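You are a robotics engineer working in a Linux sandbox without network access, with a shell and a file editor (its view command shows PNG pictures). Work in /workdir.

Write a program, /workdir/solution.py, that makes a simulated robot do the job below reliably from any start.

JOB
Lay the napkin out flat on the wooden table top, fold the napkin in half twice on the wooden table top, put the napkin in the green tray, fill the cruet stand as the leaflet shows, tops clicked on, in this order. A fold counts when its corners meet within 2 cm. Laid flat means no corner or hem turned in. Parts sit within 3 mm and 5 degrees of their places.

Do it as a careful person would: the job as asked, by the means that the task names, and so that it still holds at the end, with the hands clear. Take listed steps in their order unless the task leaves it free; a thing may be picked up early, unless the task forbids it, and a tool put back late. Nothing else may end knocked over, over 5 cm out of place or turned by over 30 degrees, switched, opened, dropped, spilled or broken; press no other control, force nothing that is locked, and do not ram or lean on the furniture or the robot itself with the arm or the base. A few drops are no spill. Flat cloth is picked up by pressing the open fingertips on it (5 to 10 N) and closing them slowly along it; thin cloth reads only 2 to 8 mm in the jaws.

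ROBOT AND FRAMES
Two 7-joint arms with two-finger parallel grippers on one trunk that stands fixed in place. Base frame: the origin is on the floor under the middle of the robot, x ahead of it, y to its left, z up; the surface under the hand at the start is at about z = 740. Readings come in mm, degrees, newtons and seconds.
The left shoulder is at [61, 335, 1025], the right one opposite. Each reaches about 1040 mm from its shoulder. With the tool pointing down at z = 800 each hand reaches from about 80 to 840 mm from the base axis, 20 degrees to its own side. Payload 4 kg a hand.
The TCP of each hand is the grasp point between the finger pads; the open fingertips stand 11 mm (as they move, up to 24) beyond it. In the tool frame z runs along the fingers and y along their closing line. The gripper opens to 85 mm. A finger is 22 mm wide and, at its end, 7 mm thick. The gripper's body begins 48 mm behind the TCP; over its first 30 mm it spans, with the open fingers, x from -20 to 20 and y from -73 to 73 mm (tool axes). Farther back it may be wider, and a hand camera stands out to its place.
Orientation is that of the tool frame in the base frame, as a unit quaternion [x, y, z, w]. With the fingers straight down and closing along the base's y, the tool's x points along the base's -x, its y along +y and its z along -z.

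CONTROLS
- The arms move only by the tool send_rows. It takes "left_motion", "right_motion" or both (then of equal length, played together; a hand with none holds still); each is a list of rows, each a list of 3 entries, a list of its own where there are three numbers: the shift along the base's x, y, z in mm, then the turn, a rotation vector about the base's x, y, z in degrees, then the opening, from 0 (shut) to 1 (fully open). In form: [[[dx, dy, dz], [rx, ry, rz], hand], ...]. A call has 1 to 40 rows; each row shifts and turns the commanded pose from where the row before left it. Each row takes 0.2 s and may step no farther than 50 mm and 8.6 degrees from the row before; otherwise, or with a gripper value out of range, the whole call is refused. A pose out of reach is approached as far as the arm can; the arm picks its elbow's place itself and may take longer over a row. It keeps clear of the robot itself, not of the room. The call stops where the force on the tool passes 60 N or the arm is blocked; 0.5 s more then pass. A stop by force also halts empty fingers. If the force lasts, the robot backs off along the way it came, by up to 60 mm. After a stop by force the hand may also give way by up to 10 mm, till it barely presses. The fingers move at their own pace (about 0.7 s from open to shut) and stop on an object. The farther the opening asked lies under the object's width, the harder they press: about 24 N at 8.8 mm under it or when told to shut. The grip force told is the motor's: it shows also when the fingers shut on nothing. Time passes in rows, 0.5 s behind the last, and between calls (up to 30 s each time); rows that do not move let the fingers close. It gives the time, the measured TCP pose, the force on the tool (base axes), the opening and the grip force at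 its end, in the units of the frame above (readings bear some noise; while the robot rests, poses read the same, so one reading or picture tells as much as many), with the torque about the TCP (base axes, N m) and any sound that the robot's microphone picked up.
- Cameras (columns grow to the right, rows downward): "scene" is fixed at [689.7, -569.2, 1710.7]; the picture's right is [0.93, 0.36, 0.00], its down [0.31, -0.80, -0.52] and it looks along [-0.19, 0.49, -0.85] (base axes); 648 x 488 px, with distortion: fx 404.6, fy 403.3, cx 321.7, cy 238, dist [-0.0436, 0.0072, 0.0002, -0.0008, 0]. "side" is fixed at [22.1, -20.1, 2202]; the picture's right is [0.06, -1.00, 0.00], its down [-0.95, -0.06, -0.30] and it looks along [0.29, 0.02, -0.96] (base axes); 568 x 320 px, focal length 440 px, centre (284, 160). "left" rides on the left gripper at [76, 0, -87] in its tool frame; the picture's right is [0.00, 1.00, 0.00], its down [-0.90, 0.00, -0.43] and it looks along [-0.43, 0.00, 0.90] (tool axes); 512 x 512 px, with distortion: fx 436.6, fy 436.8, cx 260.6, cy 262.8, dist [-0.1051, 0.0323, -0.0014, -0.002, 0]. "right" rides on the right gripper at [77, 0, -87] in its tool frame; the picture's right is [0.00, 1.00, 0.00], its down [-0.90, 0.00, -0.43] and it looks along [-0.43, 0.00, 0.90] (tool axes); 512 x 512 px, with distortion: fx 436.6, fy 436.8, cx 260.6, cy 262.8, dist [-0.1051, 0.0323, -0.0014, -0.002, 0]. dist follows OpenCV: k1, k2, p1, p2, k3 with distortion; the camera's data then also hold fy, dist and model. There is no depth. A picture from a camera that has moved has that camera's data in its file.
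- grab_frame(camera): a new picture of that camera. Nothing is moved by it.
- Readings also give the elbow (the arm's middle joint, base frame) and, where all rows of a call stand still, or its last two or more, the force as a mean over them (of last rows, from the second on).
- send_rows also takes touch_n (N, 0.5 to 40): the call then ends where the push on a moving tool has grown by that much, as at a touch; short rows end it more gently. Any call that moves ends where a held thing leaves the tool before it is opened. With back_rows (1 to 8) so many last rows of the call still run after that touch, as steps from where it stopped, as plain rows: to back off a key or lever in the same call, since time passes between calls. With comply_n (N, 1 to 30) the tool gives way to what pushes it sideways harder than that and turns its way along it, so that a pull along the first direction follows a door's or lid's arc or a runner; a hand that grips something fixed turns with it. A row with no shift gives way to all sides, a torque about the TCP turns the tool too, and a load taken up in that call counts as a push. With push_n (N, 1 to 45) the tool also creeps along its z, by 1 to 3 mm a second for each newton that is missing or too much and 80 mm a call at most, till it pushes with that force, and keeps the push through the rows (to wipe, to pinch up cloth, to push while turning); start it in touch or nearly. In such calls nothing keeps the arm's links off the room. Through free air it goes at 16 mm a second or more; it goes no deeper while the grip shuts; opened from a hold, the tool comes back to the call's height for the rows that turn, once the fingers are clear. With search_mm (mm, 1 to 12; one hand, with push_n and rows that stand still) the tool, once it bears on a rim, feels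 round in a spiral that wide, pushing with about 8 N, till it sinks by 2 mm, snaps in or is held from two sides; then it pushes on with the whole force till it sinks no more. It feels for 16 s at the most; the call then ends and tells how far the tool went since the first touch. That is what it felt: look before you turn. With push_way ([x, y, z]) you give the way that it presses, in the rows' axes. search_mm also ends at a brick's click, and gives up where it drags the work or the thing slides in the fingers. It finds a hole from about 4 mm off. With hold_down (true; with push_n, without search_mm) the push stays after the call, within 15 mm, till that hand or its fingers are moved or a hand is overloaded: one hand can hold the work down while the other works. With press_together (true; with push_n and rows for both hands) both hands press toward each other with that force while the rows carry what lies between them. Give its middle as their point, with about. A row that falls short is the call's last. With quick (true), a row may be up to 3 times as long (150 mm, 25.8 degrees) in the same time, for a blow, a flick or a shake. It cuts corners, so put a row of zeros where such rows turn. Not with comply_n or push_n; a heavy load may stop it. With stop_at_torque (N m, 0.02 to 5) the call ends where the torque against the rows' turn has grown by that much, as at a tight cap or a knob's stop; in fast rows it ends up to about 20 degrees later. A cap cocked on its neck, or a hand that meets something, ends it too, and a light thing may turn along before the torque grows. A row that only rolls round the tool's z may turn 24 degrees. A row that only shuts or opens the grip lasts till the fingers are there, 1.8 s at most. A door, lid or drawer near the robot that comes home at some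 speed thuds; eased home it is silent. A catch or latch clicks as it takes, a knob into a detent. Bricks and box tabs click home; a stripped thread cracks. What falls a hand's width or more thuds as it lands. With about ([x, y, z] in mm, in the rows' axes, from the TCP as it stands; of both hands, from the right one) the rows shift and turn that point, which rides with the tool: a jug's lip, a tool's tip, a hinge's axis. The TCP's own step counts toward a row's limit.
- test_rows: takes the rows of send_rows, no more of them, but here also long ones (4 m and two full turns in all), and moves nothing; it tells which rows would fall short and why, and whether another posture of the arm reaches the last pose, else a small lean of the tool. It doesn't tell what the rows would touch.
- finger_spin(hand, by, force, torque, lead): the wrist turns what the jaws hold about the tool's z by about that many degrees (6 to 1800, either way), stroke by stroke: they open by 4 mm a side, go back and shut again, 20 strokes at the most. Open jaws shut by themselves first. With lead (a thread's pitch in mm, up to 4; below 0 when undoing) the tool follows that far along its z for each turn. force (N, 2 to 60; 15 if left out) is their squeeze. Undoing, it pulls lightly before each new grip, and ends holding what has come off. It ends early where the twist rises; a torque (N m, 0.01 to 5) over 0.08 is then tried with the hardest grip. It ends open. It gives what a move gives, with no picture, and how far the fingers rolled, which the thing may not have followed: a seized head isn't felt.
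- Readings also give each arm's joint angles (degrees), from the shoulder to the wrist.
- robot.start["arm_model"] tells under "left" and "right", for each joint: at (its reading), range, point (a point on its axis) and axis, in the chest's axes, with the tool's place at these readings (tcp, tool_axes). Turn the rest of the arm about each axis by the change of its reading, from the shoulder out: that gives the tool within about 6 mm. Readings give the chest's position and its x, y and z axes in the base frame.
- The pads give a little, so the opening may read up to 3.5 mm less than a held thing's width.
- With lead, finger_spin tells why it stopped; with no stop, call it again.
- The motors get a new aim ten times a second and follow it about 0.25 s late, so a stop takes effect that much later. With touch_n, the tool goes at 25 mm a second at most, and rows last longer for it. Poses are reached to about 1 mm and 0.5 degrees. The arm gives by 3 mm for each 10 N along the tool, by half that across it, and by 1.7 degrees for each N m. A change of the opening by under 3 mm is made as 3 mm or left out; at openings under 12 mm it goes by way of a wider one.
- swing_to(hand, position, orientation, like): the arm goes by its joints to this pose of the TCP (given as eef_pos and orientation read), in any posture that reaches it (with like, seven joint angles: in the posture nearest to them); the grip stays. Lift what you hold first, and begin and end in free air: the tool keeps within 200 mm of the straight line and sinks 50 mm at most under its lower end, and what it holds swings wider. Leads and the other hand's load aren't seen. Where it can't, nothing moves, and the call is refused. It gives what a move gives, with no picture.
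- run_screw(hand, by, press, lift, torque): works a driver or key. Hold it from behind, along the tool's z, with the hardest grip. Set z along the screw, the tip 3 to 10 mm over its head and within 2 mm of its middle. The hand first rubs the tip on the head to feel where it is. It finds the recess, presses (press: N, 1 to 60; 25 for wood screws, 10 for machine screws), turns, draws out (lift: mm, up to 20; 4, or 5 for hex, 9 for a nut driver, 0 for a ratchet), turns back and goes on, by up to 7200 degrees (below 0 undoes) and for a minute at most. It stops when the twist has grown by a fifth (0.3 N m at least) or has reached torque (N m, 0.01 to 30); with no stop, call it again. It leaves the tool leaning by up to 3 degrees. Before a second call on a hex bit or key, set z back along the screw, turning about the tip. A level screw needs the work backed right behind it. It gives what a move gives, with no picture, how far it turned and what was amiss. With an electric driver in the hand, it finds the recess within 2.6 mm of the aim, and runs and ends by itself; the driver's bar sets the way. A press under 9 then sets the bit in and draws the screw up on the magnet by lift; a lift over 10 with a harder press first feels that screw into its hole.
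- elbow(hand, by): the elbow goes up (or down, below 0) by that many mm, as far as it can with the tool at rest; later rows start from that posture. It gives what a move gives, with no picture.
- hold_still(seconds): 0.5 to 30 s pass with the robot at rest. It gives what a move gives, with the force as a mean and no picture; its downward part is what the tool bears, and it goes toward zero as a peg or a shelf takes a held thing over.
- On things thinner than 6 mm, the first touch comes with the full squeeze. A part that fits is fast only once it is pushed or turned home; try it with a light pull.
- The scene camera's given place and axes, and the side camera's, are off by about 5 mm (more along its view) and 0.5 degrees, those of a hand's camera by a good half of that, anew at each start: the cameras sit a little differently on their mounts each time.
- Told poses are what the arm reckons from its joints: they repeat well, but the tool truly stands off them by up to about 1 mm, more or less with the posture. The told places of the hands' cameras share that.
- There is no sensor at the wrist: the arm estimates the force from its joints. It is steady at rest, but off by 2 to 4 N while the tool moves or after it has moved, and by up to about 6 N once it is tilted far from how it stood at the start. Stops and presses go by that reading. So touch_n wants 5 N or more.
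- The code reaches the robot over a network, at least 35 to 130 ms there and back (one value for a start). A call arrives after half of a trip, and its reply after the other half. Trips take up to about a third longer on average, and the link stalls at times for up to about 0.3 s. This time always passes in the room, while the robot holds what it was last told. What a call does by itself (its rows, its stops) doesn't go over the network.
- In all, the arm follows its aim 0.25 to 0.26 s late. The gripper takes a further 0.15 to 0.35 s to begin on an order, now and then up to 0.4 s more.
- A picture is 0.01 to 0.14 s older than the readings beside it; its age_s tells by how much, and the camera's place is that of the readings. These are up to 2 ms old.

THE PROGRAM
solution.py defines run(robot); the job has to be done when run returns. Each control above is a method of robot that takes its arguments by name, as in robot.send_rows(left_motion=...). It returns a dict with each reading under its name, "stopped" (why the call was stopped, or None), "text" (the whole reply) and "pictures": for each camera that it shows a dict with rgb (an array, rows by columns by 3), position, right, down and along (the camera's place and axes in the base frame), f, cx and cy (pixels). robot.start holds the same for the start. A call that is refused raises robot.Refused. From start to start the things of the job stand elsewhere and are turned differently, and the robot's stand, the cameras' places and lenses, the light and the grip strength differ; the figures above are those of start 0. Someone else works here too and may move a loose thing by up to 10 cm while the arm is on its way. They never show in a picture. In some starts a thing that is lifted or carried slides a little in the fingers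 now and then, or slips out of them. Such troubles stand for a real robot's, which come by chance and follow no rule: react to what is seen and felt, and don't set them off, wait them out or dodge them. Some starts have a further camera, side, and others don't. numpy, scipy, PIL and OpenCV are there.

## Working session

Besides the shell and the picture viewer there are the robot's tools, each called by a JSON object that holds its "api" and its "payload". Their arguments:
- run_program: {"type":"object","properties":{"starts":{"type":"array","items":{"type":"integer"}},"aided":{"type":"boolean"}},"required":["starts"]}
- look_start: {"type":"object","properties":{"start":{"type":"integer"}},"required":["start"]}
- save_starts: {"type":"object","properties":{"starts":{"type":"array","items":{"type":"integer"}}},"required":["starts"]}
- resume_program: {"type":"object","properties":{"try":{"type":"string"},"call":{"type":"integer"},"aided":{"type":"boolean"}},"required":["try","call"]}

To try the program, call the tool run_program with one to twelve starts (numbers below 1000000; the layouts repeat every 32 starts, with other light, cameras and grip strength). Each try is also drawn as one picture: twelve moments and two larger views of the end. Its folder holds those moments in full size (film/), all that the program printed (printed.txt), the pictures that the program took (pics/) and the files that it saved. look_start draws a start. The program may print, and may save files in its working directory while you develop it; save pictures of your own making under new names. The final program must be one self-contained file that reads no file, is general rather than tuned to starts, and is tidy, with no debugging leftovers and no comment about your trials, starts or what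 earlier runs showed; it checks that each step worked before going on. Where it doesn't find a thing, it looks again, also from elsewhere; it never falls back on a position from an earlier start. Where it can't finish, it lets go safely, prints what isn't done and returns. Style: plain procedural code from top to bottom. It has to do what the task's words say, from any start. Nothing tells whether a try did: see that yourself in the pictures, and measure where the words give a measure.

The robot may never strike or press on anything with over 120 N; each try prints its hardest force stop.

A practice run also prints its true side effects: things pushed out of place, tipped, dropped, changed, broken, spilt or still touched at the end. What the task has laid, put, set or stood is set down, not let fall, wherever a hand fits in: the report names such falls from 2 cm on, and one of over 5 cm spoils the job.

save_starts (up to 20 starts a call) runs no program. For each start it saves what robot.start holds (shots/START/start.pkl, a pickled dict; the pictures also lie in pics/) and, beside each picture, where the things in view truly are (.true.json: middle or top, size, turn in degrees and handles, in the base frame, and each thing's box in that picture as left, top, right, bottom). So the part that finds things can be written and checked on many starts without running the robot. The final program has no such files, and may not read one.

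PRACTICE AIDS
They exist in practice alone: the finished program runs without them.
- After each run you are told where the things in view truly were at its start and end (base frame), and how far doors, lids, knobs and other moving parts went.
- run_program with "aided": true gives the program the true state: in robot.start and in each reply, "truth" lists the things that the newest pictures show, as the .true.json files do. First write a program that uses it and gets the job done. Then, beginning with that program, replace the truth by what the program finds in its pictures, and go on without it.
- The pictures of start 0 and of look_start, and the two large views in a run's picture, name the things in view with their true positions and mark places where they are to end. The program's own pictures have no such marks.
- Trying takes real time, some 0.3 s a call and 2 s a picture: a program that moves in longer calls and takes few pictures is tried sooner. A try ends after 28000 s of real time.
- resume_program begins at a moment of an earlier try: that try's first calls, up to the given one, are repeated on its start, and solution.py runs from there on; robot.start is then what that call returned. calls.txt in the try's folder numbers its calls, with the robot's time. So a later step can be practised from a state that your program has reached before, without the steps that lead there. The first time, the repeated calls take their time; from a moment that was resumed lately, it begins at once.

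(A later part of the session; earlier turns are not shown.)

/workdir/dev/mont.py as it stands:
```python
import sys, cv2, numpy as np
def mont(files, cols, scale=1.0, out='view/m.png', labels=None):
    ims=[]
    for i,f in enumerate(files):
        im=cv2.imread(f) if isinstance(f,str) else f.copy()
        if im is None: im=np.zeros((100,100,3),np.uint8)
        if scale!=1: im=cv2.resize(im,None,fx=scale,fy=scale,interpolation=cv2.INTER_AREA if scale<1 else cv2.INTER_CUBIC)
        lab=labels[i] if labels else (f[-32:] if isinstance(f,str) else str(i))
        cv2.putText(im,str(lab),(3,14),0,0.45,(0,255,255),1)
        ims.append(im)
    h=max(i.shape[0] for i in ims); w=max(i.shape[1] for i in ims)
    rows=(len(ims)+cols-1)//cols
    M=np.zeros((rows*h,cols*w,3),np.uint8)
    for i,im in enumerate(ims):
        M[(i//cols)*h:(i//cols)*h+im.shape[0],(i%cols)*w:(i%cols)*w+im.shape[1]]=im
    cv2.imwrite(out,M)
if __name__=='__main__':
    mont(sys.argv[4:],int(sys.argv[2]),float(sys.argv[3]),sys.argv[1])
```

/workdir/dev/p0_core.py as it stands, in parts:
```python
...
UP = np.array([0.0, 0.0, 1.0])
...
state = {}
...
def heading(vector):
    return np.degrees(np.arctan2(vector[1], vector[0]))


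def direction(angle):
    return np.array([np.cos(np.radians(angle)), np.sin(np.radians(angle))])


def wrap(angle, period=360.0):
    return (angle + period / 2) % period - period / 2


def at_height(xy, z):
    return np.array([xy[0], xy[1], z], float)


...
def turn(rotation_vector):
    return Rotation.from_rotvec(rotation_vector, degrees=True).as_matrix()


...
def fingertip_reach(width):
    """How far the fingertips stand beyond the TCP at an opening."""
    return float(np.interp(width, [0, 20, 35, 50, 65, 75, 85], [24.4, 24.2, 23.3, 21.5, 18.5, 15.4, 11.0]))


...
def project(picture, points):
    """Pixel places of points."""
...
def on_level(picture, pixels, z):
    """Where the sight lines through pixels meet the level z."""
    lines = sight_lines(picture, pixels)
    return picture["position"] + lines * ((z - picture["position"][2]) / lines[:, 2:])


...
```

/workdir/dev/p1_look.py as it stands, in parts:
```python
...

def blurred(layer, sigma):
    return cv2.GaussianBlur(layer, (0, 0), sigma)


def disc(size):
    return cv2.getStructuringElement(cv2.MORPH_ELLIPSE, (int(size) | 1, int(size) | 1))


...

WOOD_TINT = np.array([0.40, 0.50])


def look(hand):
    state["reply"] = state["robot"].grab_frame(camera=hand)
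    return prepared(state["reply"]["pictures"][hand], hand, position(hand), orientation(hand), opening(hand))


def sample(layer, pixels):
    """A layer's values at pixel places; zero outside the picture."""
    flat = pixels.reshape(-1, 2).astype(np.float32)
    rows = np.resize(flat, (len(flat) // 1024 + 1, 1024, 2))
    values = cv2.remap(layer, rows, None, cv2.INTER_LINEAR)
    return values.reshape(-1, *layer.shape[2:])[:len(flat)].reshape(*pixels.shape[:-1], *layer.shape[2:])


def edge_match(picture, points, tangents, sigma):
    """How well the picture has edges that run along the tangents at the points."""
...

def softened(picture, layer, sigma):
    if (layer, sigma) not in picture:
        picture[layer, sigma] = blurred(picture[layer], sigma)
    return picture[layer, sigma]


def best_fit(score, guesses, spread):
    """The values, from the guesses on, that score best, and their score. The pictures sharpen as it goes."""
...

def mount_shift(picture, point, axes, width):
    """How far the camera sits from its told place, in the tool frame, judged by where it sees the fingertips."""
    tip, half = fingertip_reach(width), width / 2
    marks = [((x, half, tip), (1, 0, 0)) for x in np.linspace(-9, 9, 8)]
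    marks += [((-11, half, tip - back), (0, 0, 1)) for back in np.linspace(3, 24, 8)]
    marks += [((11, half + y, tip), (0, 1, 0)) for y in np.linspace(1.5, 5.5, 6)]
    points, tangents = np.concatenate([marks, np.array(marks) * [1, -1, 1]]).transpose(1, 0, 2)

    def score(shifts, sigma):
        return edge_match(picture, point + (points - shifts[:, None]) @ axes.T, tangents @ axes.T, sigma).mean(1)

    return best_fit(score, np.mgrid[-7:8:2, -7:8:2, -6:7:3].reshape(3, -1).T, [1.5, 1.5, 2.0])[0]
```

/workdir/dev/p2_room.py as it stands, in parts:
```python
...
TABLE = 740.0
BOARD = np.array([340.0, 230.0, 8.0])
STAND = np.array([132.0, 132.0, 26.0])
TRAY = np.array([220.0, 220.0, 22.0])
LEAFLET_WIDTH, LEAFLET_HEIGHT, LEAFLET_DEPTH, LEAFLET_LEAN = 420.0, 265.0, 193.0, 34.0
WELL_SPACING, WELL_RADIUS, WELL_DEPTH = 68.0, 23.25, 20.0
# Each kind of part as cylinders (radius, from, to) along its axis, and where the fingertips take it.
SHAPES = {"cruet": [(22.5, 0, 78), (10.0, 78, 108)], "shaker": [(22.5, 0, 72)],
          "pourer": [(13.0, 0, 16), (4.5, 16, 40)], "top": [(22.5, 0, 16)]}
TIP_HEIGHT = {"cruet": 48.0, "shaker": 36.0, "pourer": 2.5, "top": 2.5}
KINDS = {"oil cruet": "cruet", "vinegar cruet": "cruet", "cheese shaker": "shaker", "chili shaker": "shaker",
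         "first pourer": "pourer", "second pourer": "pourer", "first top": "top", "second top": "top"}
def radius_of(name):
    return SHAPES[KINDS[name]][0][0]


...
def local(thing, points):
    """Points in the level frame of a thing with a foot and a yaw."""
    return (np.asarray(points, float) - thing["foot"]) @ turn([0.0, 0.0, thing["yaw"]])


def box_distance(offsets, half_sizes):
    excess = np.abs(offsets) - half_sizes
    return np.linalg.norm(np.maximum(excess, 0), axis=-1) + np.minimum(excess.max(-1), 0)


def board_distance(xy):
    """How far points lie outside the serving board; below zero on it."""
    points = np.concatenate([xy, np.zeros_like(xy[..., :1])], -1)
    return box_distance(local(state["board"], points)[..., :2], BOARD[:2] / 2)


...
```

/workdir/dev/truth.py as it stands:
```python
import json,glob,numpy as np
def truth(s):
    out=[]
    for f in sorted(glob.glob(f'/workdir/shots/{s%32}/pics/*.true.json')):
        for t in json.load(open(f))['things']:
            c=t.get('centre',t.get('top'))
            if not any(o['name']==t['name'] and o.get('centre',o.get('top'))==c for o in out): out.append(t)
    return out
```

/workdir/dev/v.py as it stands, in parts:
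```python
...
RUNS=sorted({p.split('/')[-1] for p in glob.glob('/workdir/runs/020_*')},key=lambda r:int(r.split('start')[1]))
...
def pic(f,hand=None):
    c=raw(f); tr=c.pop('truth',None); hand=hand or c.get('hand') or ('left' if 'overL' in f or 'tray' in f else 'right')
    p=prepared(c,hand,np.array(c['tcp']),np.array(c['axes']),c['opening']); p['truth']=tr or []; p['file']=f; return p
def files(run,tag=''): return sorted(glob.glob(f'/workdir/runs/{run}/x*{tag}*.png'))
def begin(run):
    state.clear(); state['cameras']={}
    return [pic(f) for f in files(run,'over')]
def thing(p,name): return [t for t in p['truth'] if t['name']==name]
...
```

View /workdir/view/m.png

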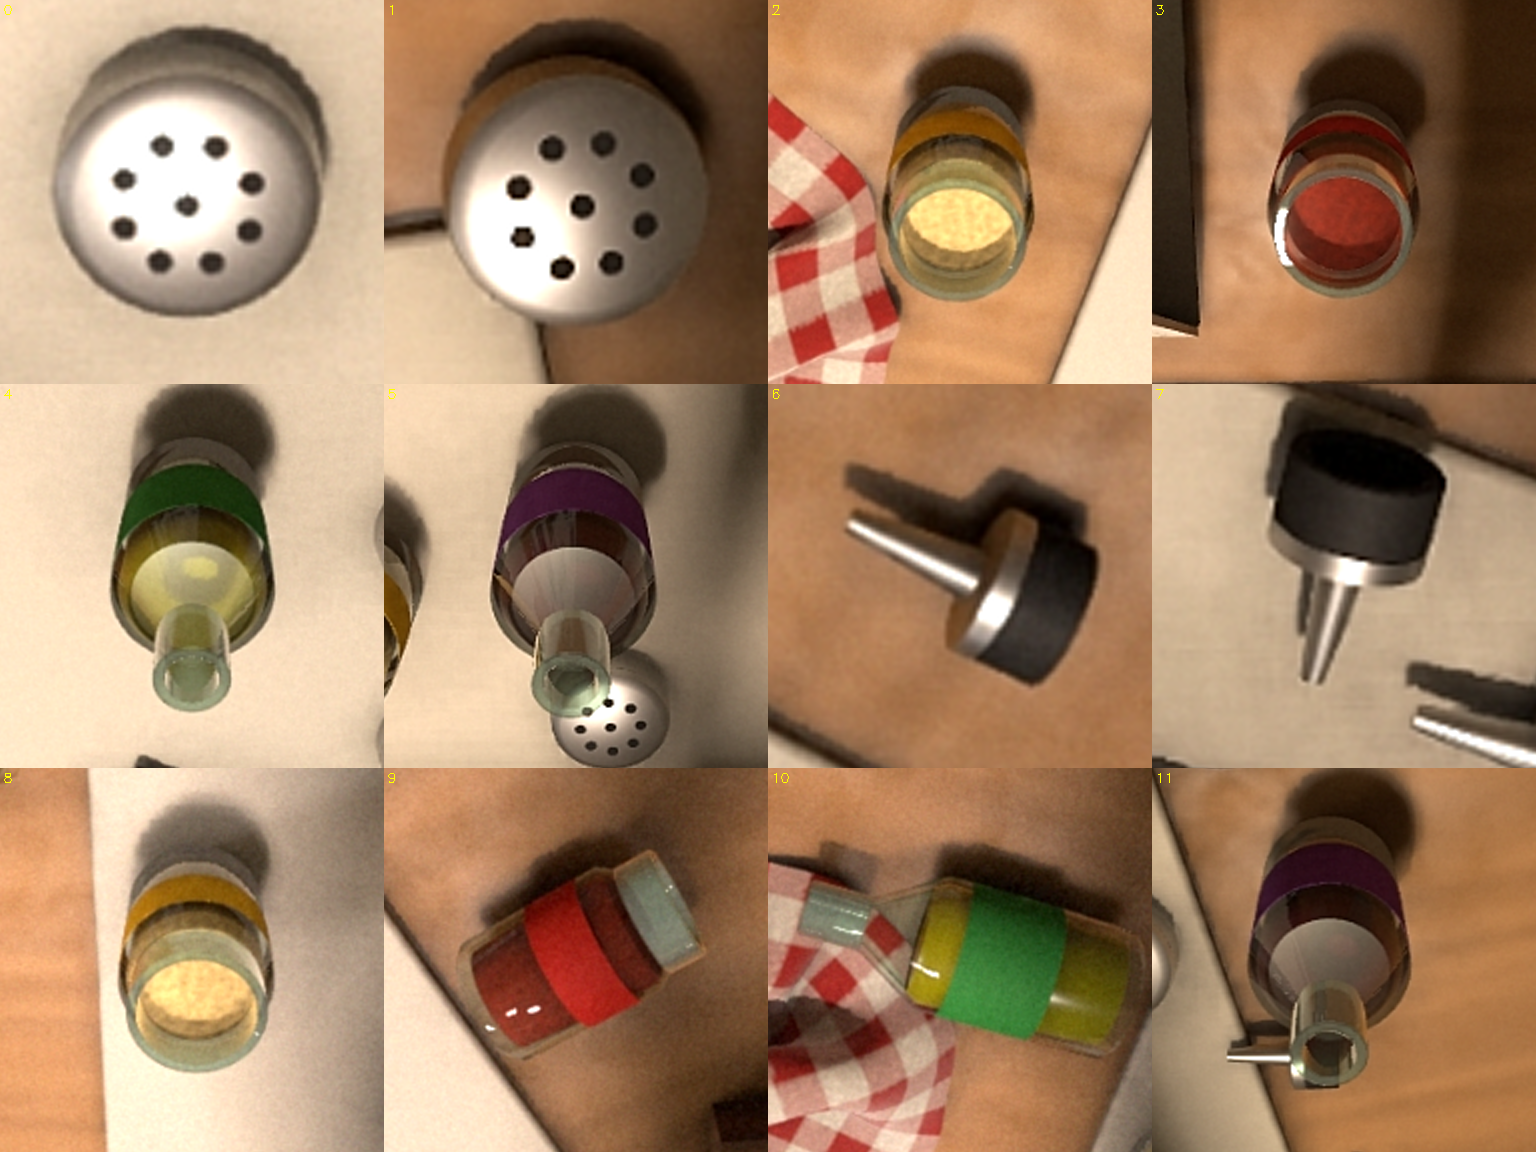

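```bash
cd /workdir/dev; python3 - <<'E'
from v import *
from truth import truth
import numpy as np
rows=[]
for s in range(32):
    T={t['name']:t for t in truth(s)}
    try:
        b=np.array(T['white serving board']['centre']); tb=np.array(T['wooden table top']['top'])
        l=T.get('cruet leaflet'); tr=T.get('green tray')
        rows.append([*(tb-b)[:2],*((np.array(l['centre'])-b)[:2] if l else (np.nan,)*2),l['yaw']+90 if l else np.nan,*((np.array(tr['centre'])-b)[:2] if tr else (np.nan,)*2),tr['yaw']+90 if tr else np.nan,b[0],b[1],T['white serving board']['yaw']+90])
    except KeyError as e: print(s,e,list(T))
R=np.array(rows); np.set_printoptions(suppress=True,linewidth=150)
print('table-b xy, leaflet-b xy yaw, tray-b xy yaw, b xy yaw'); print(np.nanmin(R,0)); print(np.nanmax(R,0))
ims=[]
begin('020_start17')
for tag,name,ax in (('chili','chili shaker',None),('oil','oil cruet',None)):
    p=pic(files('020_start17',tag)[0]); t=thing(p,name)[0]; c=np.array(t['centre'])
    g=(np.arange(560)-280)/4; X,Y=np.meshgrid(c[0]-g,c[1]-g,indexing='ij')
    im=sample(p['rgb'],project(p,np.stack([X,Y,X*0+762.5],-1)))[:,:,::-1].copy(); im=np.clip(im*1.5,0,255).astype(np.uint8)
    ims.append(im)
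mont(ims,2,1,'../view/m.png')
E
```

```text
table-b xy, leaflet-b xy yaw, tray-b xy yaw, b xy yaw
[ 159.  137.  287.  161.  -13. -113.  577.  -17.  417. -475.   -2.]
[ 168.  140.  337.  250.    7.  -51.  649.   12.  575. -272.    2.]
```

View /workdir/view/m.png

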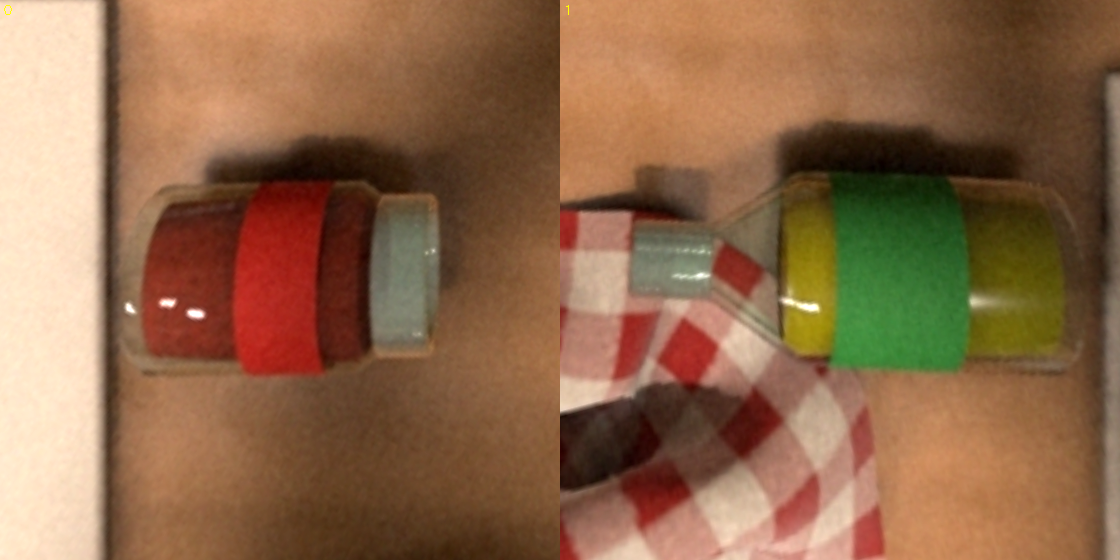

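```bash
cd /workdir/dev; python3 - <<'E'
s=open('p1_look.py').read()
s=s.replace('''

WOOD_TINT = np.array([0.40, 0.50])
''','').replace('''def blurred(''','''# Tints are the logs of red over green and of green over blue; colours are ranges of tint, less the wood's.
WOOD_TINT = np.array([0.38, 0.47])
COLOURS = {"oil cruet": ((-9, -0.5), (0.0, 9)), "vinegar cruet": ((-0.15, 9), (-9, -0.6)),
           "cheese shaker": ((-0.25, 0.3), (0.6, 9)), "chili shaker": ((0.55, 9), (-0.5, 0.3)),
           "grey": ((-0.55, -0.12), (-0.6, -0.15)), "tray": ((-9, -0.38), (-0.55, -0.05)),
           "red": ((0.22, 9), (-0.7, -0.05))}


def blurred(''',1)
s=s.replace('''def softened(picture, layer, sigma):
    if (layer, sigma) not in picture:
        picture[layer, sigma] = blurred(picture[layer], sigma)
    return picture[layer, sigma]
''','''def step_up(values, level, width):
    return np.clip((values - level) / width + 0.5, 0, 1)


def cue(picture, name):
    """How much each pixel shows a colour, a small hole or something black, from 0 to 1."""
    light = picture["light"]
    if name == "hole":
        return step_up(cv2.morphologyEx(light, cv2.MORPH_BLACKHAT, disc(3200 / (picture["position"][2] - TABLE))), 0.25, 0.4)
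    if name == "black":
        around = cv2.morphologyEx(light, cv2.MORPH_CLOSE, np.ones((int(20000 / (picture["position"][2] - TABLE)) | 1,) * 2))
        return step_up(around - light, 0.5, 0.5) * step_up(-picture["tint"][..., 0], 0.05, 0.15)
    bounds = [step_up(picture["tint"][..., index], low, 0.14) * step_up(-picture["tint"][..., index], -high, 0.14)
              for index, (low, high) in enumerate(COLOURS[name])]
    return bounds[0] * bounds[1]


def softened(picture, name, sigma):
    if (name, sigma) not in picture:
        layer = picture[name] if name in picture else cue(picture, name)
        picture[name, sigma] = blurred(layer, sigma)
    return picture[name, sigma]
''')
a=s.index('def mount_shift')
s=s[:a]+'''def mount_shift(picture, point, axes, width):
    """How far the camera sits from its told place, in the tool frame, judged by where it sees the fingertips."""
    tip, half = fingertip_reach(width), width / 2
    marks = [((x, half, tip), (0, -0.7, 0.7)) for x in np.linspace(-8, 8, 8)]
    marks += [((-FH, half, tip - back), (-0.7, -0.7, 0)) for back in np.linspace(4, 24, 8)]
    marks += [((FH, half + y, tip), (0.7, 0, 0.7)) for y in np.linspace(2, 5, 8)]
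    points, outward = np.concatenate([marks, np.array(marks) * [1, -1, 1]]).transpose(1, 0, 2)

    def score(shifts, sigma):
        inside, outside = (sample(softened(picture, "light", sigma),
                                  project(picture, point + (points + side * sigma * outward - shifts[:, None]) @ axes.T))
                           for side in (-0.4, 0.4))
        return np.tanh(np.exp(outside - inside) / 3 - 1 / 3).mean(1)

    return best_fit(score, np.mgrid[-8:9:2, -8:9:2, -8:9:4].reshape(3, -1).T, [1.5, 1.5, 2.0])[0]
FH=10.0
'''
open('p1_look.py','w').write(s)
E
cat > p3_find.py <<'E'


# ---------------------------------------------------------------- finding things

def strokes(*lines):
    """Places (radius, height, angle) on a round part; in each line one or more of the three run over a range."""
    return np.vstack([np.column_stack([np.linspace(*np.broadcast_to(value, 2), count) for value in line])
                      for *line, count in lines])


# How round parts look. Angles count from the side that faces the camera. Rings and flanks are edges;
# a cue is to show on its first places and not on its second.
FRONT, ROUND = (-70, 70), (0, 337.5)
LOOKS = {
    "cruet": {"rings": strokes((22.7, 29, FRONT, 9), (22.7, 58, FRONT, 9), (20, 5, FRONT, 6), (9.2, 108, ROUND, 16)),
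              "flanks": strokes((22.7, (31, 56), 90, 5), (9.2, (90, 106), 90, 4), (20, (8, 24), 90, 2)),
              "label": (strokes((22.7, 32, FRONT, 7), (22.7, 55, FRONT, 7), (22.7, 44, (-80, 80), 5)),
                        strokes((22.7, 25, FRONT, 7), (22.7, 62, FRONT, 7), (25, (33, 54), 90, 3), (25, (33, 54), -90, 3)))},
    "shaker": {"rings": strokes((22.7, 27, FRONT, 9), (22.7, 45, FRONT, 9), (20, 5, FRONT, 6), (20.3, 72, ROUND, 16),
                                (20, 57, FRONT, 6)),
               "flanks": strokes((22.7, (29, 43), 90, 4), (20.3, (60, 70), 90, 2), (20, (8, 24), 90, 3)),
               "label": (strokes((22.7, 30, FRONT, 7), (22.7, 42, FRONT, 7)),
                         strokes((25, (28, 44), 90, 3), (25, (28, 44), -90, 3), (22.7, -2, FRONT, 5), (23, 73, (110, 250), 5))),
               "grey": (strokes((20.3, 66, (-50, 50), 5)), strokes((22.7, 12, (-50, 50), 5)))},
    "top": {"rings": strokes((22.5, 12, (100, 260), 10), (22.5, 0, FRONT, 6)),
            "flanks": strokes((22.5, (3, 10), 90, 2)),
            "hole": (strokes((11.3, 16, (0, 348.75), 32), (0.7, 16, (0, 315), 8)),
                     strokes((5.7, 16, ROUND, 16), (16.5, 16, ROUND, 16)))},
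    "pourer": {"rings": strokes((13, 12, FRONT, 8), (13, 16, FRONT, 4)),
               "flanks": strokes((13, (1, 14), 90, 4), ((4.2, 2.4), (22, 39), 90, 7)),
               "black": (strokes((13, 2, FRONT, 7), (13, 10, FRONT, 7)),
                         strokes((15.5, (2, 10), 90, 3), (15.5, (2, 10), -90, 3), (13, 14.5, FRONT, 5),
                                 (15, -1.5, (0, 330), 12)))}}


def seen_share(picture, pixels):
    return sample(picture["clear"], pixels)


def contrast(picture, name, sigma, inside, outside):
    layer = softened(picture, name, sigma)
    return sample(layer, project(picture, inside)).mean(-1) - sample(layer, project(picture, outside)).mean(-1)


def resting(kind, values):
    """Feet and axes of parts that rest with (x, y) under their grip height, tilted so much toward a heading."""
    xy, toward, tilt = values[:, :2], np.radians(values[:, 2]), np.radians(np.clip(values[:, 3], 0, 122))
    radius = SHAPES[kind][0][0]
    gap = board_distance(xy)
    standing = tilt < 0.8
    outward = np.arctan2(board_distance(xy + [0, 1]) - gap, board_distance(xy + [1, 0]) - gap)
    propped = np.arctan2(BOARD[2], gap + radius) * (gap > 0) * (gap < radius - 2)
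    toward, tilt = np.where(standing, outward, toward), np.where(standing, propped, np.maximum(tilt, 1.4))
    axes = np.column_stack([np.sin(tilt) * np.cos(toward), np.sin(tilt) * np.sin(toward), np.cos(tilt)])
    downhill = np.column_stack([np.cos(tilt) * np.cos(toward), np.cos(tilt) * np.sin(toward), -np.sin(tilt)])
    feet = np.c_[xy, np.zeros(len(xy))] - axes * MIDDLE[kind]
    lowest = np.array([feet + axes * along + downhill * r for r, *ends in SHAPES[kind] for along in ends])
    floor = TABLE + BOARD[2] * (board_distance(lowest[..., :2]) < -2)
    feet[:, 2] += np.where(standing & (gap < 0), TABLE + BOARD[2] - feet[:, 2], (floor - lowest[..., 2]).max(0))
    return feet, axes


def part_match(picture, name, feet, axes, sigma):
    """How well parts in the given poses match a picture, and how much of each the picture has in view."""
    looks = LOOKS[KINDS[name]]
    sideways = np.cross(axes, picture["position"] - feet)
    sideways /= np.linalg.norm(sideways, axis=1, keepdims=True) + 1e-9
    frames = np.stack([np.cross(sideways, axes), sideways, axes], 1)

    def placed(places):
        radius, angle = places[:, 0], np.radians(places[:, 2])
        return feet[:, None] + np.column_stack([radius * np.cos(angle), radius * np.sin(angle), places[:, 1]]) @ frames

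    rings, flanks = looks["rings"], np.vstack([looks["flanks"], looks["flanks"] * [1, 1, -1]])
    points = placed(np.vstack([rings, flanks]))
    tangents = placed(np.vstack([rings + [0, 0, 3], flanks + [0, 1, 0]])) - points
    match = edge_match(picture, points, tangents, sigma).mean(1)
    for key, weight in (("label", 0.6), ("grey", 0.15), ("hole", 1.5), ("black", 0.6)):
        if key in looks:
            match += weight * contrast(picture, name if key == "label" else key, sigma / 2, *map(placed, looks[key]))
    return match, sample(picture["clear"], project(picture, points)).mean(1) ** 4


def over_views(matches):
    """One score from the matches in several pictures, each counted as far as it has the thing in view."""
    match, weight = np.array(matches).transpose(1, 0, 2)
    return (match * weight).sum(0) / (weight.sum(0) + 0.15)


def on_table(points):
    """Whether points lie on the free table top, in front of the leaflet or beside it."""
    table = box_distance(points[..., :2] - state["board"]["foot"][:2] - TABLE_MIDDLE, TABLE_SIZE / 2) < 0
    behind = local(state["leaflet"], points)
    return table & ((behind[..., 0] < 0) | (np.abs(behind[..., 1]) > LEAFLET_WIDTH / 2))


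def likely_places(picture, name, count=8):
    """Places on the table where the cue of a part is strongest."""
    kind = KINDS[name]
    layer = softened(picture, {"top": "hole", "pourer": "black"}.get(kind, name), 3000 // (picture["position"][2] - TABLE))
    layer = layer * picture["clear"]
    rows, columns = np.nonzero((layer == cv2.dilate(layer, np.ones((15, 15)))) & (layer > 0.04))
    if len(rows) == 0:
        return np.zeros((0, 2))
    places = on_level(picture, np.c_[columns, rows], TABLE + 8 + MIDDLE[kind])
    order = np.argsort(-layer[rows, columns])
    return places[order][on_table(places[order])][:count, :2]


def find_part(pictures, name, places, avoid=()):
    """The best pose of a part near any of the places, clear of those to avoid, with its score."""
    kind = KINDS[name]
    tilts = {"top": [], "pourer": [90, 114]}.get(kind, [90])
    poses = [(0, 0)] + [(toward, tilt) for tilt in tilts for toward in range(0, 360, 30)]

    def score(values, sigma):
        feet, axes = resting(kind, values)
        marks = over_views([part_match(picture, name, feet, axes, sigma) for picture in pictures])
        for place, radius in avoid:
            marks -= np.linalg.norm(values[:, :2] - place[:2], axis=1) < radius
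        return marks

    around = np.mgrid[-1:2, -1:2].reshape(2, -1).T * radius_of(name) / 3
    guesses = np.array([[(*(place + offset), *pose) for offset in around for pose in poses] for place in places])
    rough = score(guesses.reshape(-1, 4), 3.0).reshape(len(places), -1)
    families = [guesses[index][chosen] for index in np.argsort(-rough.max(1))[:3] for chosen in
                [np.argsort(-rough[index])[:12]]]
    values, mark = max((best_fit(score, family, [3, 3, 10, 5 if kind == "pourer" else 1]) for family in families), key=lambda fit: fit[1])
    feet, axes = resting(kind, values[None])
    return {"foot": feet[0], "axis": axes[0], "score": mark}


def outline(half_x, half_y, z, count=10):
    """Points round a level rectangle and the tangents there."""
    along = np.linspace(-0.9, 0.9, count)[:, None]
    sides = [([half_x * sign, 0, z] + along * [0, half_y, 0], [0, 1, 0]) for sign in (1, -1)]
    sides += [([0, half_y * sign, z] + along * [half_x, 0, 0], [1, 0, 0]) for sign in (1, -1)]
    return np.vstack([points for points, _ in sides]), np.repeat([tangent for _, tangent in sides], count, axis=0)


def circles(centres, radius, z, count=16):
    spokes = np.c_[direction(np.arange(count) * 360 / count).T, np.zeros(count)]
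    return (np.vstack([at_height(centre, z) + radius * spokes for centre in centres]),
            np.tile(np.cross(UP, spokes), (len(centres), 1)))


def find_flat(pictures, edges, colour, guesses, spread):
    """The foot and yaw of a level thing that shows these edges, and a colour on some points but not on others."""
    def score(values, sigma):
        frames = turn(np.outer(values[:, 3], -UP))
        points = values[:, None, :3] + edges[0] @ frames
        matches = []
        for picture in pictures:
            match = edge_match(picture, points, edges[1] @ frames, sigma)
            clear = sample(picture["clear"], project(picture, points))
            if colour:
                inside, outside = (sample(softened(picture, colour[0], sigma), project(picture, points + side * colour[1] @ frames))
                                   for side in (sigma + 1, -sigma - 1))
                match += inside - outside
            matches.append((match * clear, clear))
        match, clear = np.sum(matches, axis=0)
        return (match / (clear + 0.2)).mean(1)

    values, mark = best_fit(score, guesses, spread)
    return {"foot": values[:3], "yaw": values[3], "score": mark}


def grid_about(point, reach, step, yaws):
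    offsets = np.arange(-(reach // step) * step, reach + 1, step)
    return np.array([(point[0] + x, point[1] + y, point[2], yaw) for x in offsets for y in offsets for yaw in yaws])


def inward(points, tangents):
    across = np.cross(UP, tangents)
    return -across * np.sign((across * points).sum(1, keepdims=True))


def plan_view(pictures, name, middle, reach, z, cell):
    """A cue as seen from straight above, and the places of its cells."""
    offsets = np.arange(-reach, reach + 1, cell)
    places = np.stack(np.meshgrid(middle[0] + offsets, middle[1] + offsets, [z], indexing="ij"), -1)[:, :, 0]
    pixels = [project(picture, places) for picture in pictures]
    clear = [sample(picture["clear"], pixel) for picture, pixel in zip(pictures, pixels)]
    total = sum(sample(softened(picture, name, 1.0), pixel) * seen for picture, pixel, seen in zip(pictures, pixels, clear))
    return total / (sum(clear) + 1e-3), places


def find_patch(pictures, colour, size, z, near, reach, yaws):
    """A level rectangle of one colour on the wood, within reach of a point."""
    layer, places = plan_view(pictures, colour, near, reach + 250, z, 5)
    inner, outer = (ndimage.uniform_filter(layer, (size[:2] + margin) // 5) for margin in (0, 60))
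    fit = (2.2 * inner - 1.5 * outer) * (np.abs(places[..., :2] - near).max(-1) <= reach)
    middle = places.reshape(-1, 3)[np.argmax(fit)]
    edges = outline(size[0] / 2, size[1] / 2, z - TABLE)
    return find_flat(pictures, edges, (colour, inward(*edges)), grid_about(at_height(middle, TABLE), 25, 5, yaws), [3, 3, 0, 1.5])


def find_leaflet(pictures):
    lean = np.array([np.sin(np.radians(LEAFLET_LEAN)), 0, np.cos(np.radians(LEAFLET_LEAN))])
    marks = [((0, y, 2), (0, 1, 0), (1, 0, 0)) for y in np.linspace(-200, 200, 20)]
    marks += [(lean * up + [0, side * LEAFLET_WIDTH / 2, 0], lean, (0, -side, 0)) for side in (1, -1) for up in range(10, 110, 15)]
    points, tangents, inside = np.array(marks, float).transpose(1, 0, 2)
    guesses = grid_about(state["board"]["foot"] + [215, 205, 0], 64, 8, range(-16, 17, 4))
    return find_flat(pictures, (points, tangents), ("grey", inside), guesses, [4, 4, 0, 1.5])


def stand_edges(count):
    wells = circles(np.mgrid[-1:2:2, -1:2:2].reshape(2, -1).T * WELL_SPACING / 2, WELL_RADIUS, STAND[2], count)
    return [np.vstack(pair) for pair in zip(outline(STAND[0] / 2, STAND[1] / 2, STAND[2], count // 2), wells)]
E
python3 - <<'E'
s=open('/workdir/dev/p2_room.py').read()
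s=s.replace('''TIP_HEIGHT =''','''MIDDLE = {"cruet": 44.0, "shaker": 36.0, "pourer": 7.0, "top": 16.0}
TIP_HEIGHT =''').replace('''BOARD = np''','''TABLE_SIZE, TABLE_MIDDLE = np.array([800.0, 1280.0]), np.array([160.0, 140.0])
BOARD = np''').replace('"cruet": [(22.5, 0, 78), (10.0, 78, 108)]','"cruet": [(22.5, 0, 72), (16.0, 72, 84), (9.3, 84, 108)]').replace('"pourer": [(13.0, 0, 16), (4.5, 16, 40)]','"pourer": [(13.0, 0, 16), (4.5, 16, 26), (2.4, 26, 40)]')
open('/workdir/dev/p2_room.py','w').write('\n\n'+s)
E
cat > t1.py <<'E'
from v import *
np.set_printoptions(suppress=True,linewidth=170,precision=1)
def tr(P,name):
    for p in P:
        t=thing(p,name)
        if t: return t[0]
for run in RUNS:
    t0=time.time(); P=begin(run); t1=time.time()
    b=state['board']=find_patch(P,'grey',BOARD,748,np.array([500,-375]),160,[-4,0,4]); t=tr(P,'white serving board'); out=f"{run} sh {state['cameras']['right']['shift']} board {b['foot'][:2]-t['centre'][:2]} {b['yaw']-t['yaw']-90:.1f} s{b['score']:.2f}"
    r=state['tray']=find_patch(P,'tray',TRAY,760,b['foot'][:2]+[-80,610],120,range(-20,21,5)); t=tr(P,'green tray'); out+=f" tray {r['foot'][:2]-t['centre'][:2]} {r['yaw']-t['yaw']-90:.1f} s{r['score']:.2f}"
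    l=find_leaflet(P); t=tr(P,'cruet leaflet'); out+=f" leaflet {l['foot'][:2]-t['centre'][:2]+96*direction(t['yaw']+90)} {l['yaw']-t['yaw']-90:.1f} s{l['score']:.2f}"
    print(out,f'{t1-t0:.1f} {time.time()-t1:.1f}')
E
python3 t1.py
```

```text
Traceback (most recent call last):
  File "/workdir/dev/t1.py", line 9, in <module>
    b=state['board']=find_patch(P,'grey',BOARD,748,np.array([500,-375]),160,[-4,0,4]); t=tr(P,'white serving board'); out=f"{run} sh {state['cameras']['right']['shift']} board {b['foot'][:2]-t['centre'][:2]} {b['yaw']-t['yaw']-90:.1f} s{b['score']:.2f}"
                                                                                                                                                                                               ~^^^^^^^^^^
TypeError: 'NoneType' object is not subscriptable
```

```bash
cd /workdir/dev; cat >> v.py <<'E'
from truth import truth
np.set_printoptions(suppress=True,linewidth=170,precision=1)
def tr0(run,name): return [t for t in truth(int(run.split('start')[1])) if t['name']==name]
E
sed -i "s/tr(P,\('[a-z ]*'\))/tr0(run,\1)[0]/g" t1.py; python3 t1.py
```

```text
020_start0 sh [-2.2  1.  -1.7] board [ 3.2 -0.5] -0.1 s0.78 tray [ 0.2 -0.2] -0.1 s0.82 leaflet [-0.1 -0. ] 0.4 s1.09 0.1 0.2
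020_start1 sh [ 2.1  1.4 -0.9] board [4.5 1.3] 0.2 s0.85 tray [-2.8 -0.7] 0.5 s0.84 leaflet [1.4 1.2] 1.3 s1.02 0.1 0.2
020_start4 sh [0.1 0.1 4. ] board [0.2 1.6] 0.0 s0.72 tray [-1.4 -0.7] 0.7 s0.83 leaflet [0.  3.5] -0.4 s1.23 0.1 0.2
020_start5 sh [-1.4  1.2 -1. ] board [0.6 2.7] -0.1 s0.93 tray [4.9 3.6] 0.4 s0.82 leaflet [2.7 3.7] -0.9 s1.10 0.1 0.2
020_start6 sh [ 1.1  0.9 -3.2] board [4.2 2. ] 0.1 s0.86 tray [0.7 2.2] -0.1 s0.88 leaflet [2.5 4.1] 0.2 s1.16 0.1 0.2
020_start8 sh [-0.2  0.6 -1.1] board [1.5 0.1] 0.0 s0.87 tray [ 2.1 -2.4] -0.8 s0.84 leaflet [ 0.6 -0.1] 0.1 s1.10 0.1 0.2
020_start9 sh [ 0.8 -2.9 -3.6] board [ 1.1 -0.9] 0.2 s0.81 tray [-0.5  1.4] 0.4 s0.84 leaflet [-0.   2.5] -0.1 s1.13 0.1 0.2
020_start15 sh [ 0.1 -3.2  2.2] board [ 4.1 -2.3] -0.0 s0.84 tray [3.7 2.3] 0.1 s1.08 leaflet [ 4.5 -0.4] -0.4 s1.05 0.1 0.2
020_start16 sh [-1.4  2.8  0.7] board [0.2 0.4] -0.2 s0.71 tray [-0.7  5. ] -0.2 s0.91 leaflet [-0.8  4.2] 0.2 s1.07 0.1 0.2
020_start17 sh [ 5.8 -1.6  2.6] board [ 2.8 -3.3] -0.3 s0.90 tray [2.7 3.9] 0.0 s1.08 leaflet [ 1.9 -4.7] 0.2 s0.98 0.1 0.2
020_start20 sh [ 4.2 -2.1 -2.4] board [0.5 3.9] 0.1 s1.04 tray [3.9 0.4] -0.0 s0.98 leaflet [1.5 3.6] -0.7 s1.02 0.1 0.2
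020_start26 sh [ 2.   2.2 -1.5] board [-2.4 -1. ] 0.0 s0.67 tray [1.5 3.6] -0.3 s0.87 leaflet [-1.5  0.4] -0.6 s1.07 0.1 0.2
```

```bash
cd /workdir/dev; python3 - <<'E'
from v import *
COLOURS['stand']=((-0.17,0.15),(-0.45,-0.13))
ims=[]
for run in RUNS[:12:2]+[RUNS[9],RUNS[11]]:
    P=begin(run); p=pic(files(run,'mid')[1])
    ims.append(p['rgb'][:,:,::-1])
    ims.append((np.dstack([cue(p,'grey'),cue(p,'stand'),cue(p,'red')])*255).astype(np.uint8))
mont(ims,4,0.75,'../view/m.png')
E
```

```text
(no output)
```

View /workdir/view/m.png

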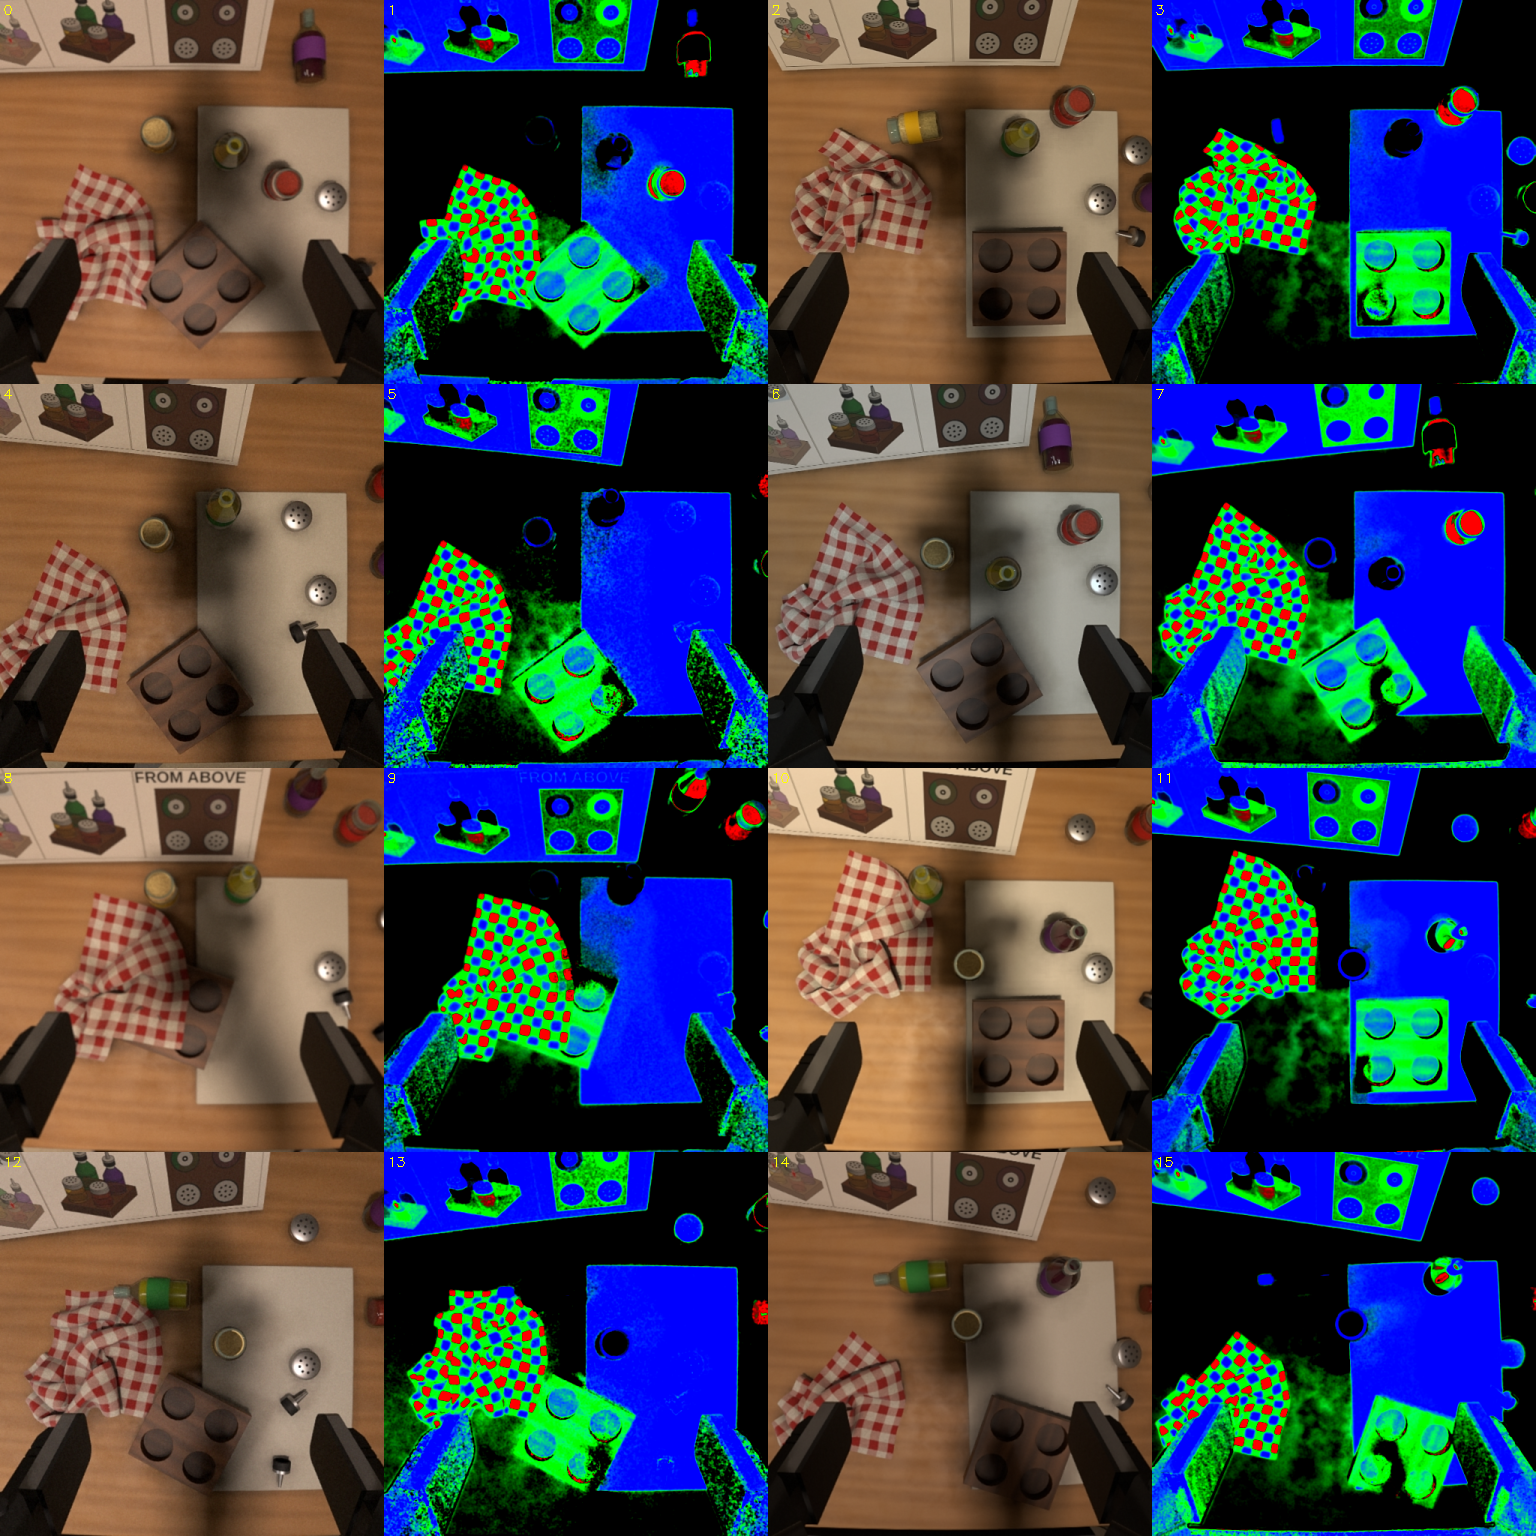

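```bash
cd /workdir/dev; python3 - <<'E'
s=open('p1_look.py').read()
s=s.replace('''"red": ((0.22, 9), (-0.7, -0.05))}''','''"stand": ((-0.17, 0.15), (-0.45, -0.13)), "red": ((0.22, 9), (-0.7, -0.05))}''')
s=s.replace('''    light = picture["light"]
''','''    light = picture["light"]
    per_mm = picture["f"] / (picture["position"][2] - TABLE)
    if name == "checks":
        return cv2.morphologyEx(cue(picture, "red"), cv2.MORPH_CLOSE, np.ones((int(26 * per_mm) | 1,) * 2))
''').replace('disc(3200 / (picture["position"][2] - TABLE))','disc(7 * per_mm)').replace('int(20000 / (picture["position"][2] - TABLE))','int(45 * per_mm)')
open('p1_look.py','w').write(s)
s=open('p3_find.py').read()
s=s.replace('''def seen_share(picture, pixels):
    return sample(picture["clear"], pixels)


''','')
a=s.index('def find_flat'); b=s.index('def grid_about')
s=s[:a]+'''def find_flat(pictures, edges, guesses, spread, colour=None, level=lambda xy: TABLE):
    """The foot and yaw of a level thing with these edges (points, tangents, the way to its coloured side)."""
    def score(values, sigma):
        frames = turn(np.outer(values[:, 2], -UP))
        points = np.c_[values[:, :2], np.zeros(len(values)) + level(values[:, :2])][:, None] + edges[0] @ frames
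        matches = []
        for picture in pictures:
            pixels = project(picture, points)
            match = edge_match(picture, points, edges[1] @ frames, sigma)
            clear = sample(picture["clear"], pixels) * (1 - sample(softened(picture, "checks", 3.0), pixels))
            if colour:
                inside, outside = (sample(softened(picture, colour, sigma), project(picture, points + side * edges[2] @ frames))
                                   for side in (sigma + 1, -sigma - 1))
                match += inside - outside
            matches.append((match * clear, clear))
        match, clear = np.sum(matches, axis=0)
        return (match / (clear + 0.2)).mean(1)

    values, mark = best_fit(score, guesses, spread)
    return {"foot": at_height(values, level(values[:2])), "yaw": values[2], "score": mark}


'''+s[b:]
s=s.replace("(point[0] + x, point[1] + y, point[2], yaw)","(point[0] + x, point[1] + y, yaw)")
s=s.replace("find_flat(pictures, edges, (colour, inward(*edges)), grid_about(at_height(middle, TABLE), 25, 5, yaws), [3, 3, 0, 1.5])","find_flat(pictures, (*edges, inward(*edges)), grid_about(middle, 25, 5, yaws), [3, 3, 1.5], colour)")
s=s.replace('''    points, tangents, inside = np.array(marks, float).transpose(1, 0, 2)
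''','').replace('''find_flat(pictures, (points, tangents), ("grey", inside), guesses, [4, 4, 0, 1.5])''','''find_flat(pictures, np.array(marks, float).transpose(1, 0, 2), guesses, [4, 4, 1.5], "grey")''')
a=s.index('def stand_edges')
s=s[:a]+'''def stand_level(xy):
    """The height of the stand's foot, on the board, propped on its edge or on the table."""
    return TABLE + np.interp(board_distance(xy), [0, 65, 75], [BOARD[2], BOARD[2] / 2, 0])


def find_stand(pictures, guesses):
    wells = circles(np.mgrid[-1:2:2, -1:2:2].reshape(2, -1).T * WELL_SPACING / 2, WELL_RADIUS, STAND[2])
    edges = [np.vstack(pair) for pair in zip(outline(STAND[0] / 2, STAND[1] / 2, STAND[2], 8), wells)]
    return find_flat(pictures, edges, guesses, [3, 3, 2], level=stand_level)


def search_stand(pictures):
    brown, places = plan_view(pictures, "stand", state["board"]["foot"], 450, TABLE + STAND[2], 6)
    checks = plan_view(pictures, "checks", state["board"]["foot"], 450, TABLE + STAND[2], 6)[0]
    share = ndimage.uniform_filter(brown * (checks < 0.2) * on_table(places), 18)
    peaks = (share == ndimage.maximum_filter(share, 15)) & (share > 0.5 * share.max())
    return max((find_stand(pictures, grid_about(place, 42, 7, range(0, 90, 9))) for place in places[peaks][:4]),
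               key=lambda stand: stand["score"])
'''
open('p3_find.py','w').write(s)
E
cat >> v.py <<'E'
def fixtures(P):
    b=state['board']=find_patch(P,'grey',BOARD,748,np.array([500,-375]),160,[-4,0,4])
    state['tray']=find_patch(P,'tray',TRAY,760,b['foot'][:2]+[-80,610],120,range(-20,21,5)); state['leaflet']=find_leaflet(P)
E
cat > t2.py <<'E'
from v import *
for run in RUNS:
    P=begin(run); fixtures(P); M=[pic(f) for f in files(run,'mid')]; t1=time.time()
    s=search_stand(P+M); t=tr0(run,'cruet stand')[0]
    print(run,'stand',s['foot']+UP*13-t['centre'],round(wrap(s['yaw']-t['yaw'],90),1),round(s['score'],2),f'{time.time()-t1:.1f}s')
    E=[];out=''
    for f in files(run,'stand.')+files(run,'stand2')+files(run,'_stand')[:1]+files(run,'carry')+files(run,'end'):
        p=pic(f); t=thing(p,'cruet stand')
        if not t: continue
        t=t[0]; s=find_stand([p],grid_about(np.array(t['centre'])+[2,-2,0],12,4,t['yaw']+np.array([-5,1,5])))
        out+=f" {f.split('_')[-1][:-4]} {(s['foot']+UP*13-t['centre'])[:2]} {wrap(s['yaw']-t['yaw'],90):.1f} s{s['score']:.2f};"
    print('   ',out)
E
python3 t2.py
```

```text
020_start0 stand [2.4 1.2 0. ] -0.0 0.44 0.2s
     stand2 [2.8 0.9] -0.6 s0.51; stand [2.1 0.8] 0.0 s0.48; carry [ 2.2 -0.1] -0.2 s0.47; carry [1.2 1.8] -0.5 s0.36; carry [2.2 0.4] -0.4 s0.42; carry [ 2.8 -0.6] 0.4 s0.32; carry [1.4 0.2] 0.5 s0.40; end [ 2.2 -0.2] 0.0 s0.39;
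020_start1 stand [3.9 1.3 0. ] 0.3 0.48 0.2s
     stand2 [2.1 2.8] 0.1 s0.51; stand [2.3 2.5] -0.1 s0.51; carry [2.8 0. ] 0.3 s0.36;
020_start4 stand [0.9 2.  0. ] 0.2 0.55 0.2s
     stand2 [0.4 2. ] -0.1 s0.54; stand [0.6 2.3] -0.0 s0.54; carry [0.6 1.3] -0.3 s0.40; carry [-0.   1.4] 0.1 s0.45;
020_start5 stand [0.8 1.4 0. ] 0.4 0.46 0.2s
     stand2 [1.2 0.8] 0.1 s0.51; stand [1.  0.9] 0.3 s0.50; carry [0.5 0.9] 0.1 s0.38; carry [0.6 1. ] 0.5 s0.41; carry [-1.9  0.1] -0.4 s0.36; carry [0.8 0.4] -1.0 s0.30; carry [0.9 0.9] -0.2 s0.33; carry [-0.   0.1] -0.1 s0.26; end [1.7 1.2] -0.4 s0.25;
020_start6 stand [3.8 1.8 0.3] -0.8 0.44 0.2s
     stand2 [3.3 1.1] -0.1 s0.44; stand [2.8 1.1] -1.2 s0.39; carry [3.  1.3] 0.1 s0.43; carry [3.2 0.3] -0.3 s0.34; carry [-1.3 -0.3] -0.3 s0.26; carry [2.7 1.7] 0.0 s0.29; carry [2.6 1.9] 0.8 s0.22; carry [2.5 2. ] 0.4 s0.24; end [3.3 0.6] -0.3 s0.23;
020_start8 stand [1.6 0.5 0. ] -0.1 0.53 0.2s
     stand2 [1.  1.3] 0.4 s0.53; stand [0.5 1.5] -0.1 s0.53; carry [1.6 0.8] 0.0 s0.40; carry [0.5 1.3] 0.3 s0.45; carry [16.7  1.4] -2.3 s0.10; carry [0.8 0.7] -0.3 s0.42; end [1.9 0.1] 0.1 s0.44;
020_start9 stand [ 1.8 -0.8  0. ] -0.7 0.47 0.4s
    
020_start15 stand [ 3.9 -2.1  0. ] 0.1 0.54 0.2s
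     stand2 [ 1.3 -2. ] 0.2 s0.50; stand [ 1.8 -2.1] 0.1 s0.48; carry [ 1.6 -1.3] 0.3 s0.46; carry [ 0.3 -2.2] 0.1 s0.32; carry [-0.1 -1.7] 0.4 s0.41; carry [ 1.3 -1.1] -0.1 s0.24; carry [-1.3 -2.2] 0.3 s0.33; end [ 2.1 -1.3] -0.5 s0.28;
020_start16 stand [1.9 2.6 0. ] -1.4 0.22 0.2s
     stand2 [1.4 0.7] -0.3 s0.30; stand [ 1.6 -0.2] -0.9 s0.22; carry [1.4 0.4] -0.8 s0.24; carry [ 1.4 -1. ] -0.8 s0.21; carry [ 0.2 -0.1] -0.1 s0.26; end [ 1.3 -1.5] 0.6 s0.17;
020_start17 stand [ 3.3 -1.5 -0.2] -0.7 0.47 0.2s
     stand2 [ 2.5 -0.1] 0.1 s0.46; stand [ 3.6 -0.1] -0.7 s0.41; carry [-2.3 -2. ] 0.5 s0.38; carry [-0.4 -3.6] 0.7 s0.33; carry [-0.5 -3.2] 0.4 s0.35; end [ 1.4 -1.2] 0.2 s0.31;
020_start20 stand [1.5 2.8 0. ] 0.3 0.51 0.2s
     stand2 [2.1 0.5] -0.3 s0.54; stand [2.4 0. ] 0.1 s0.50; carry [1.9 2.1] -0.4 s0.40; carry [1.9 0.2] 0.4 s0.31; carry [2.2 0. ] 0.2 s0.38; carry [ 2.  -0.1] 0.1 s0.35; carry [ 2.4 -0.2] 0.3 s0.31; carry [1.2 0.7] 0.9 s0.30; end [0.6 1.3] -0.3 s0.29;
020_start26 stand [-0.7 -0.3  0. ] -0.2 0.44 0.2s
    
```

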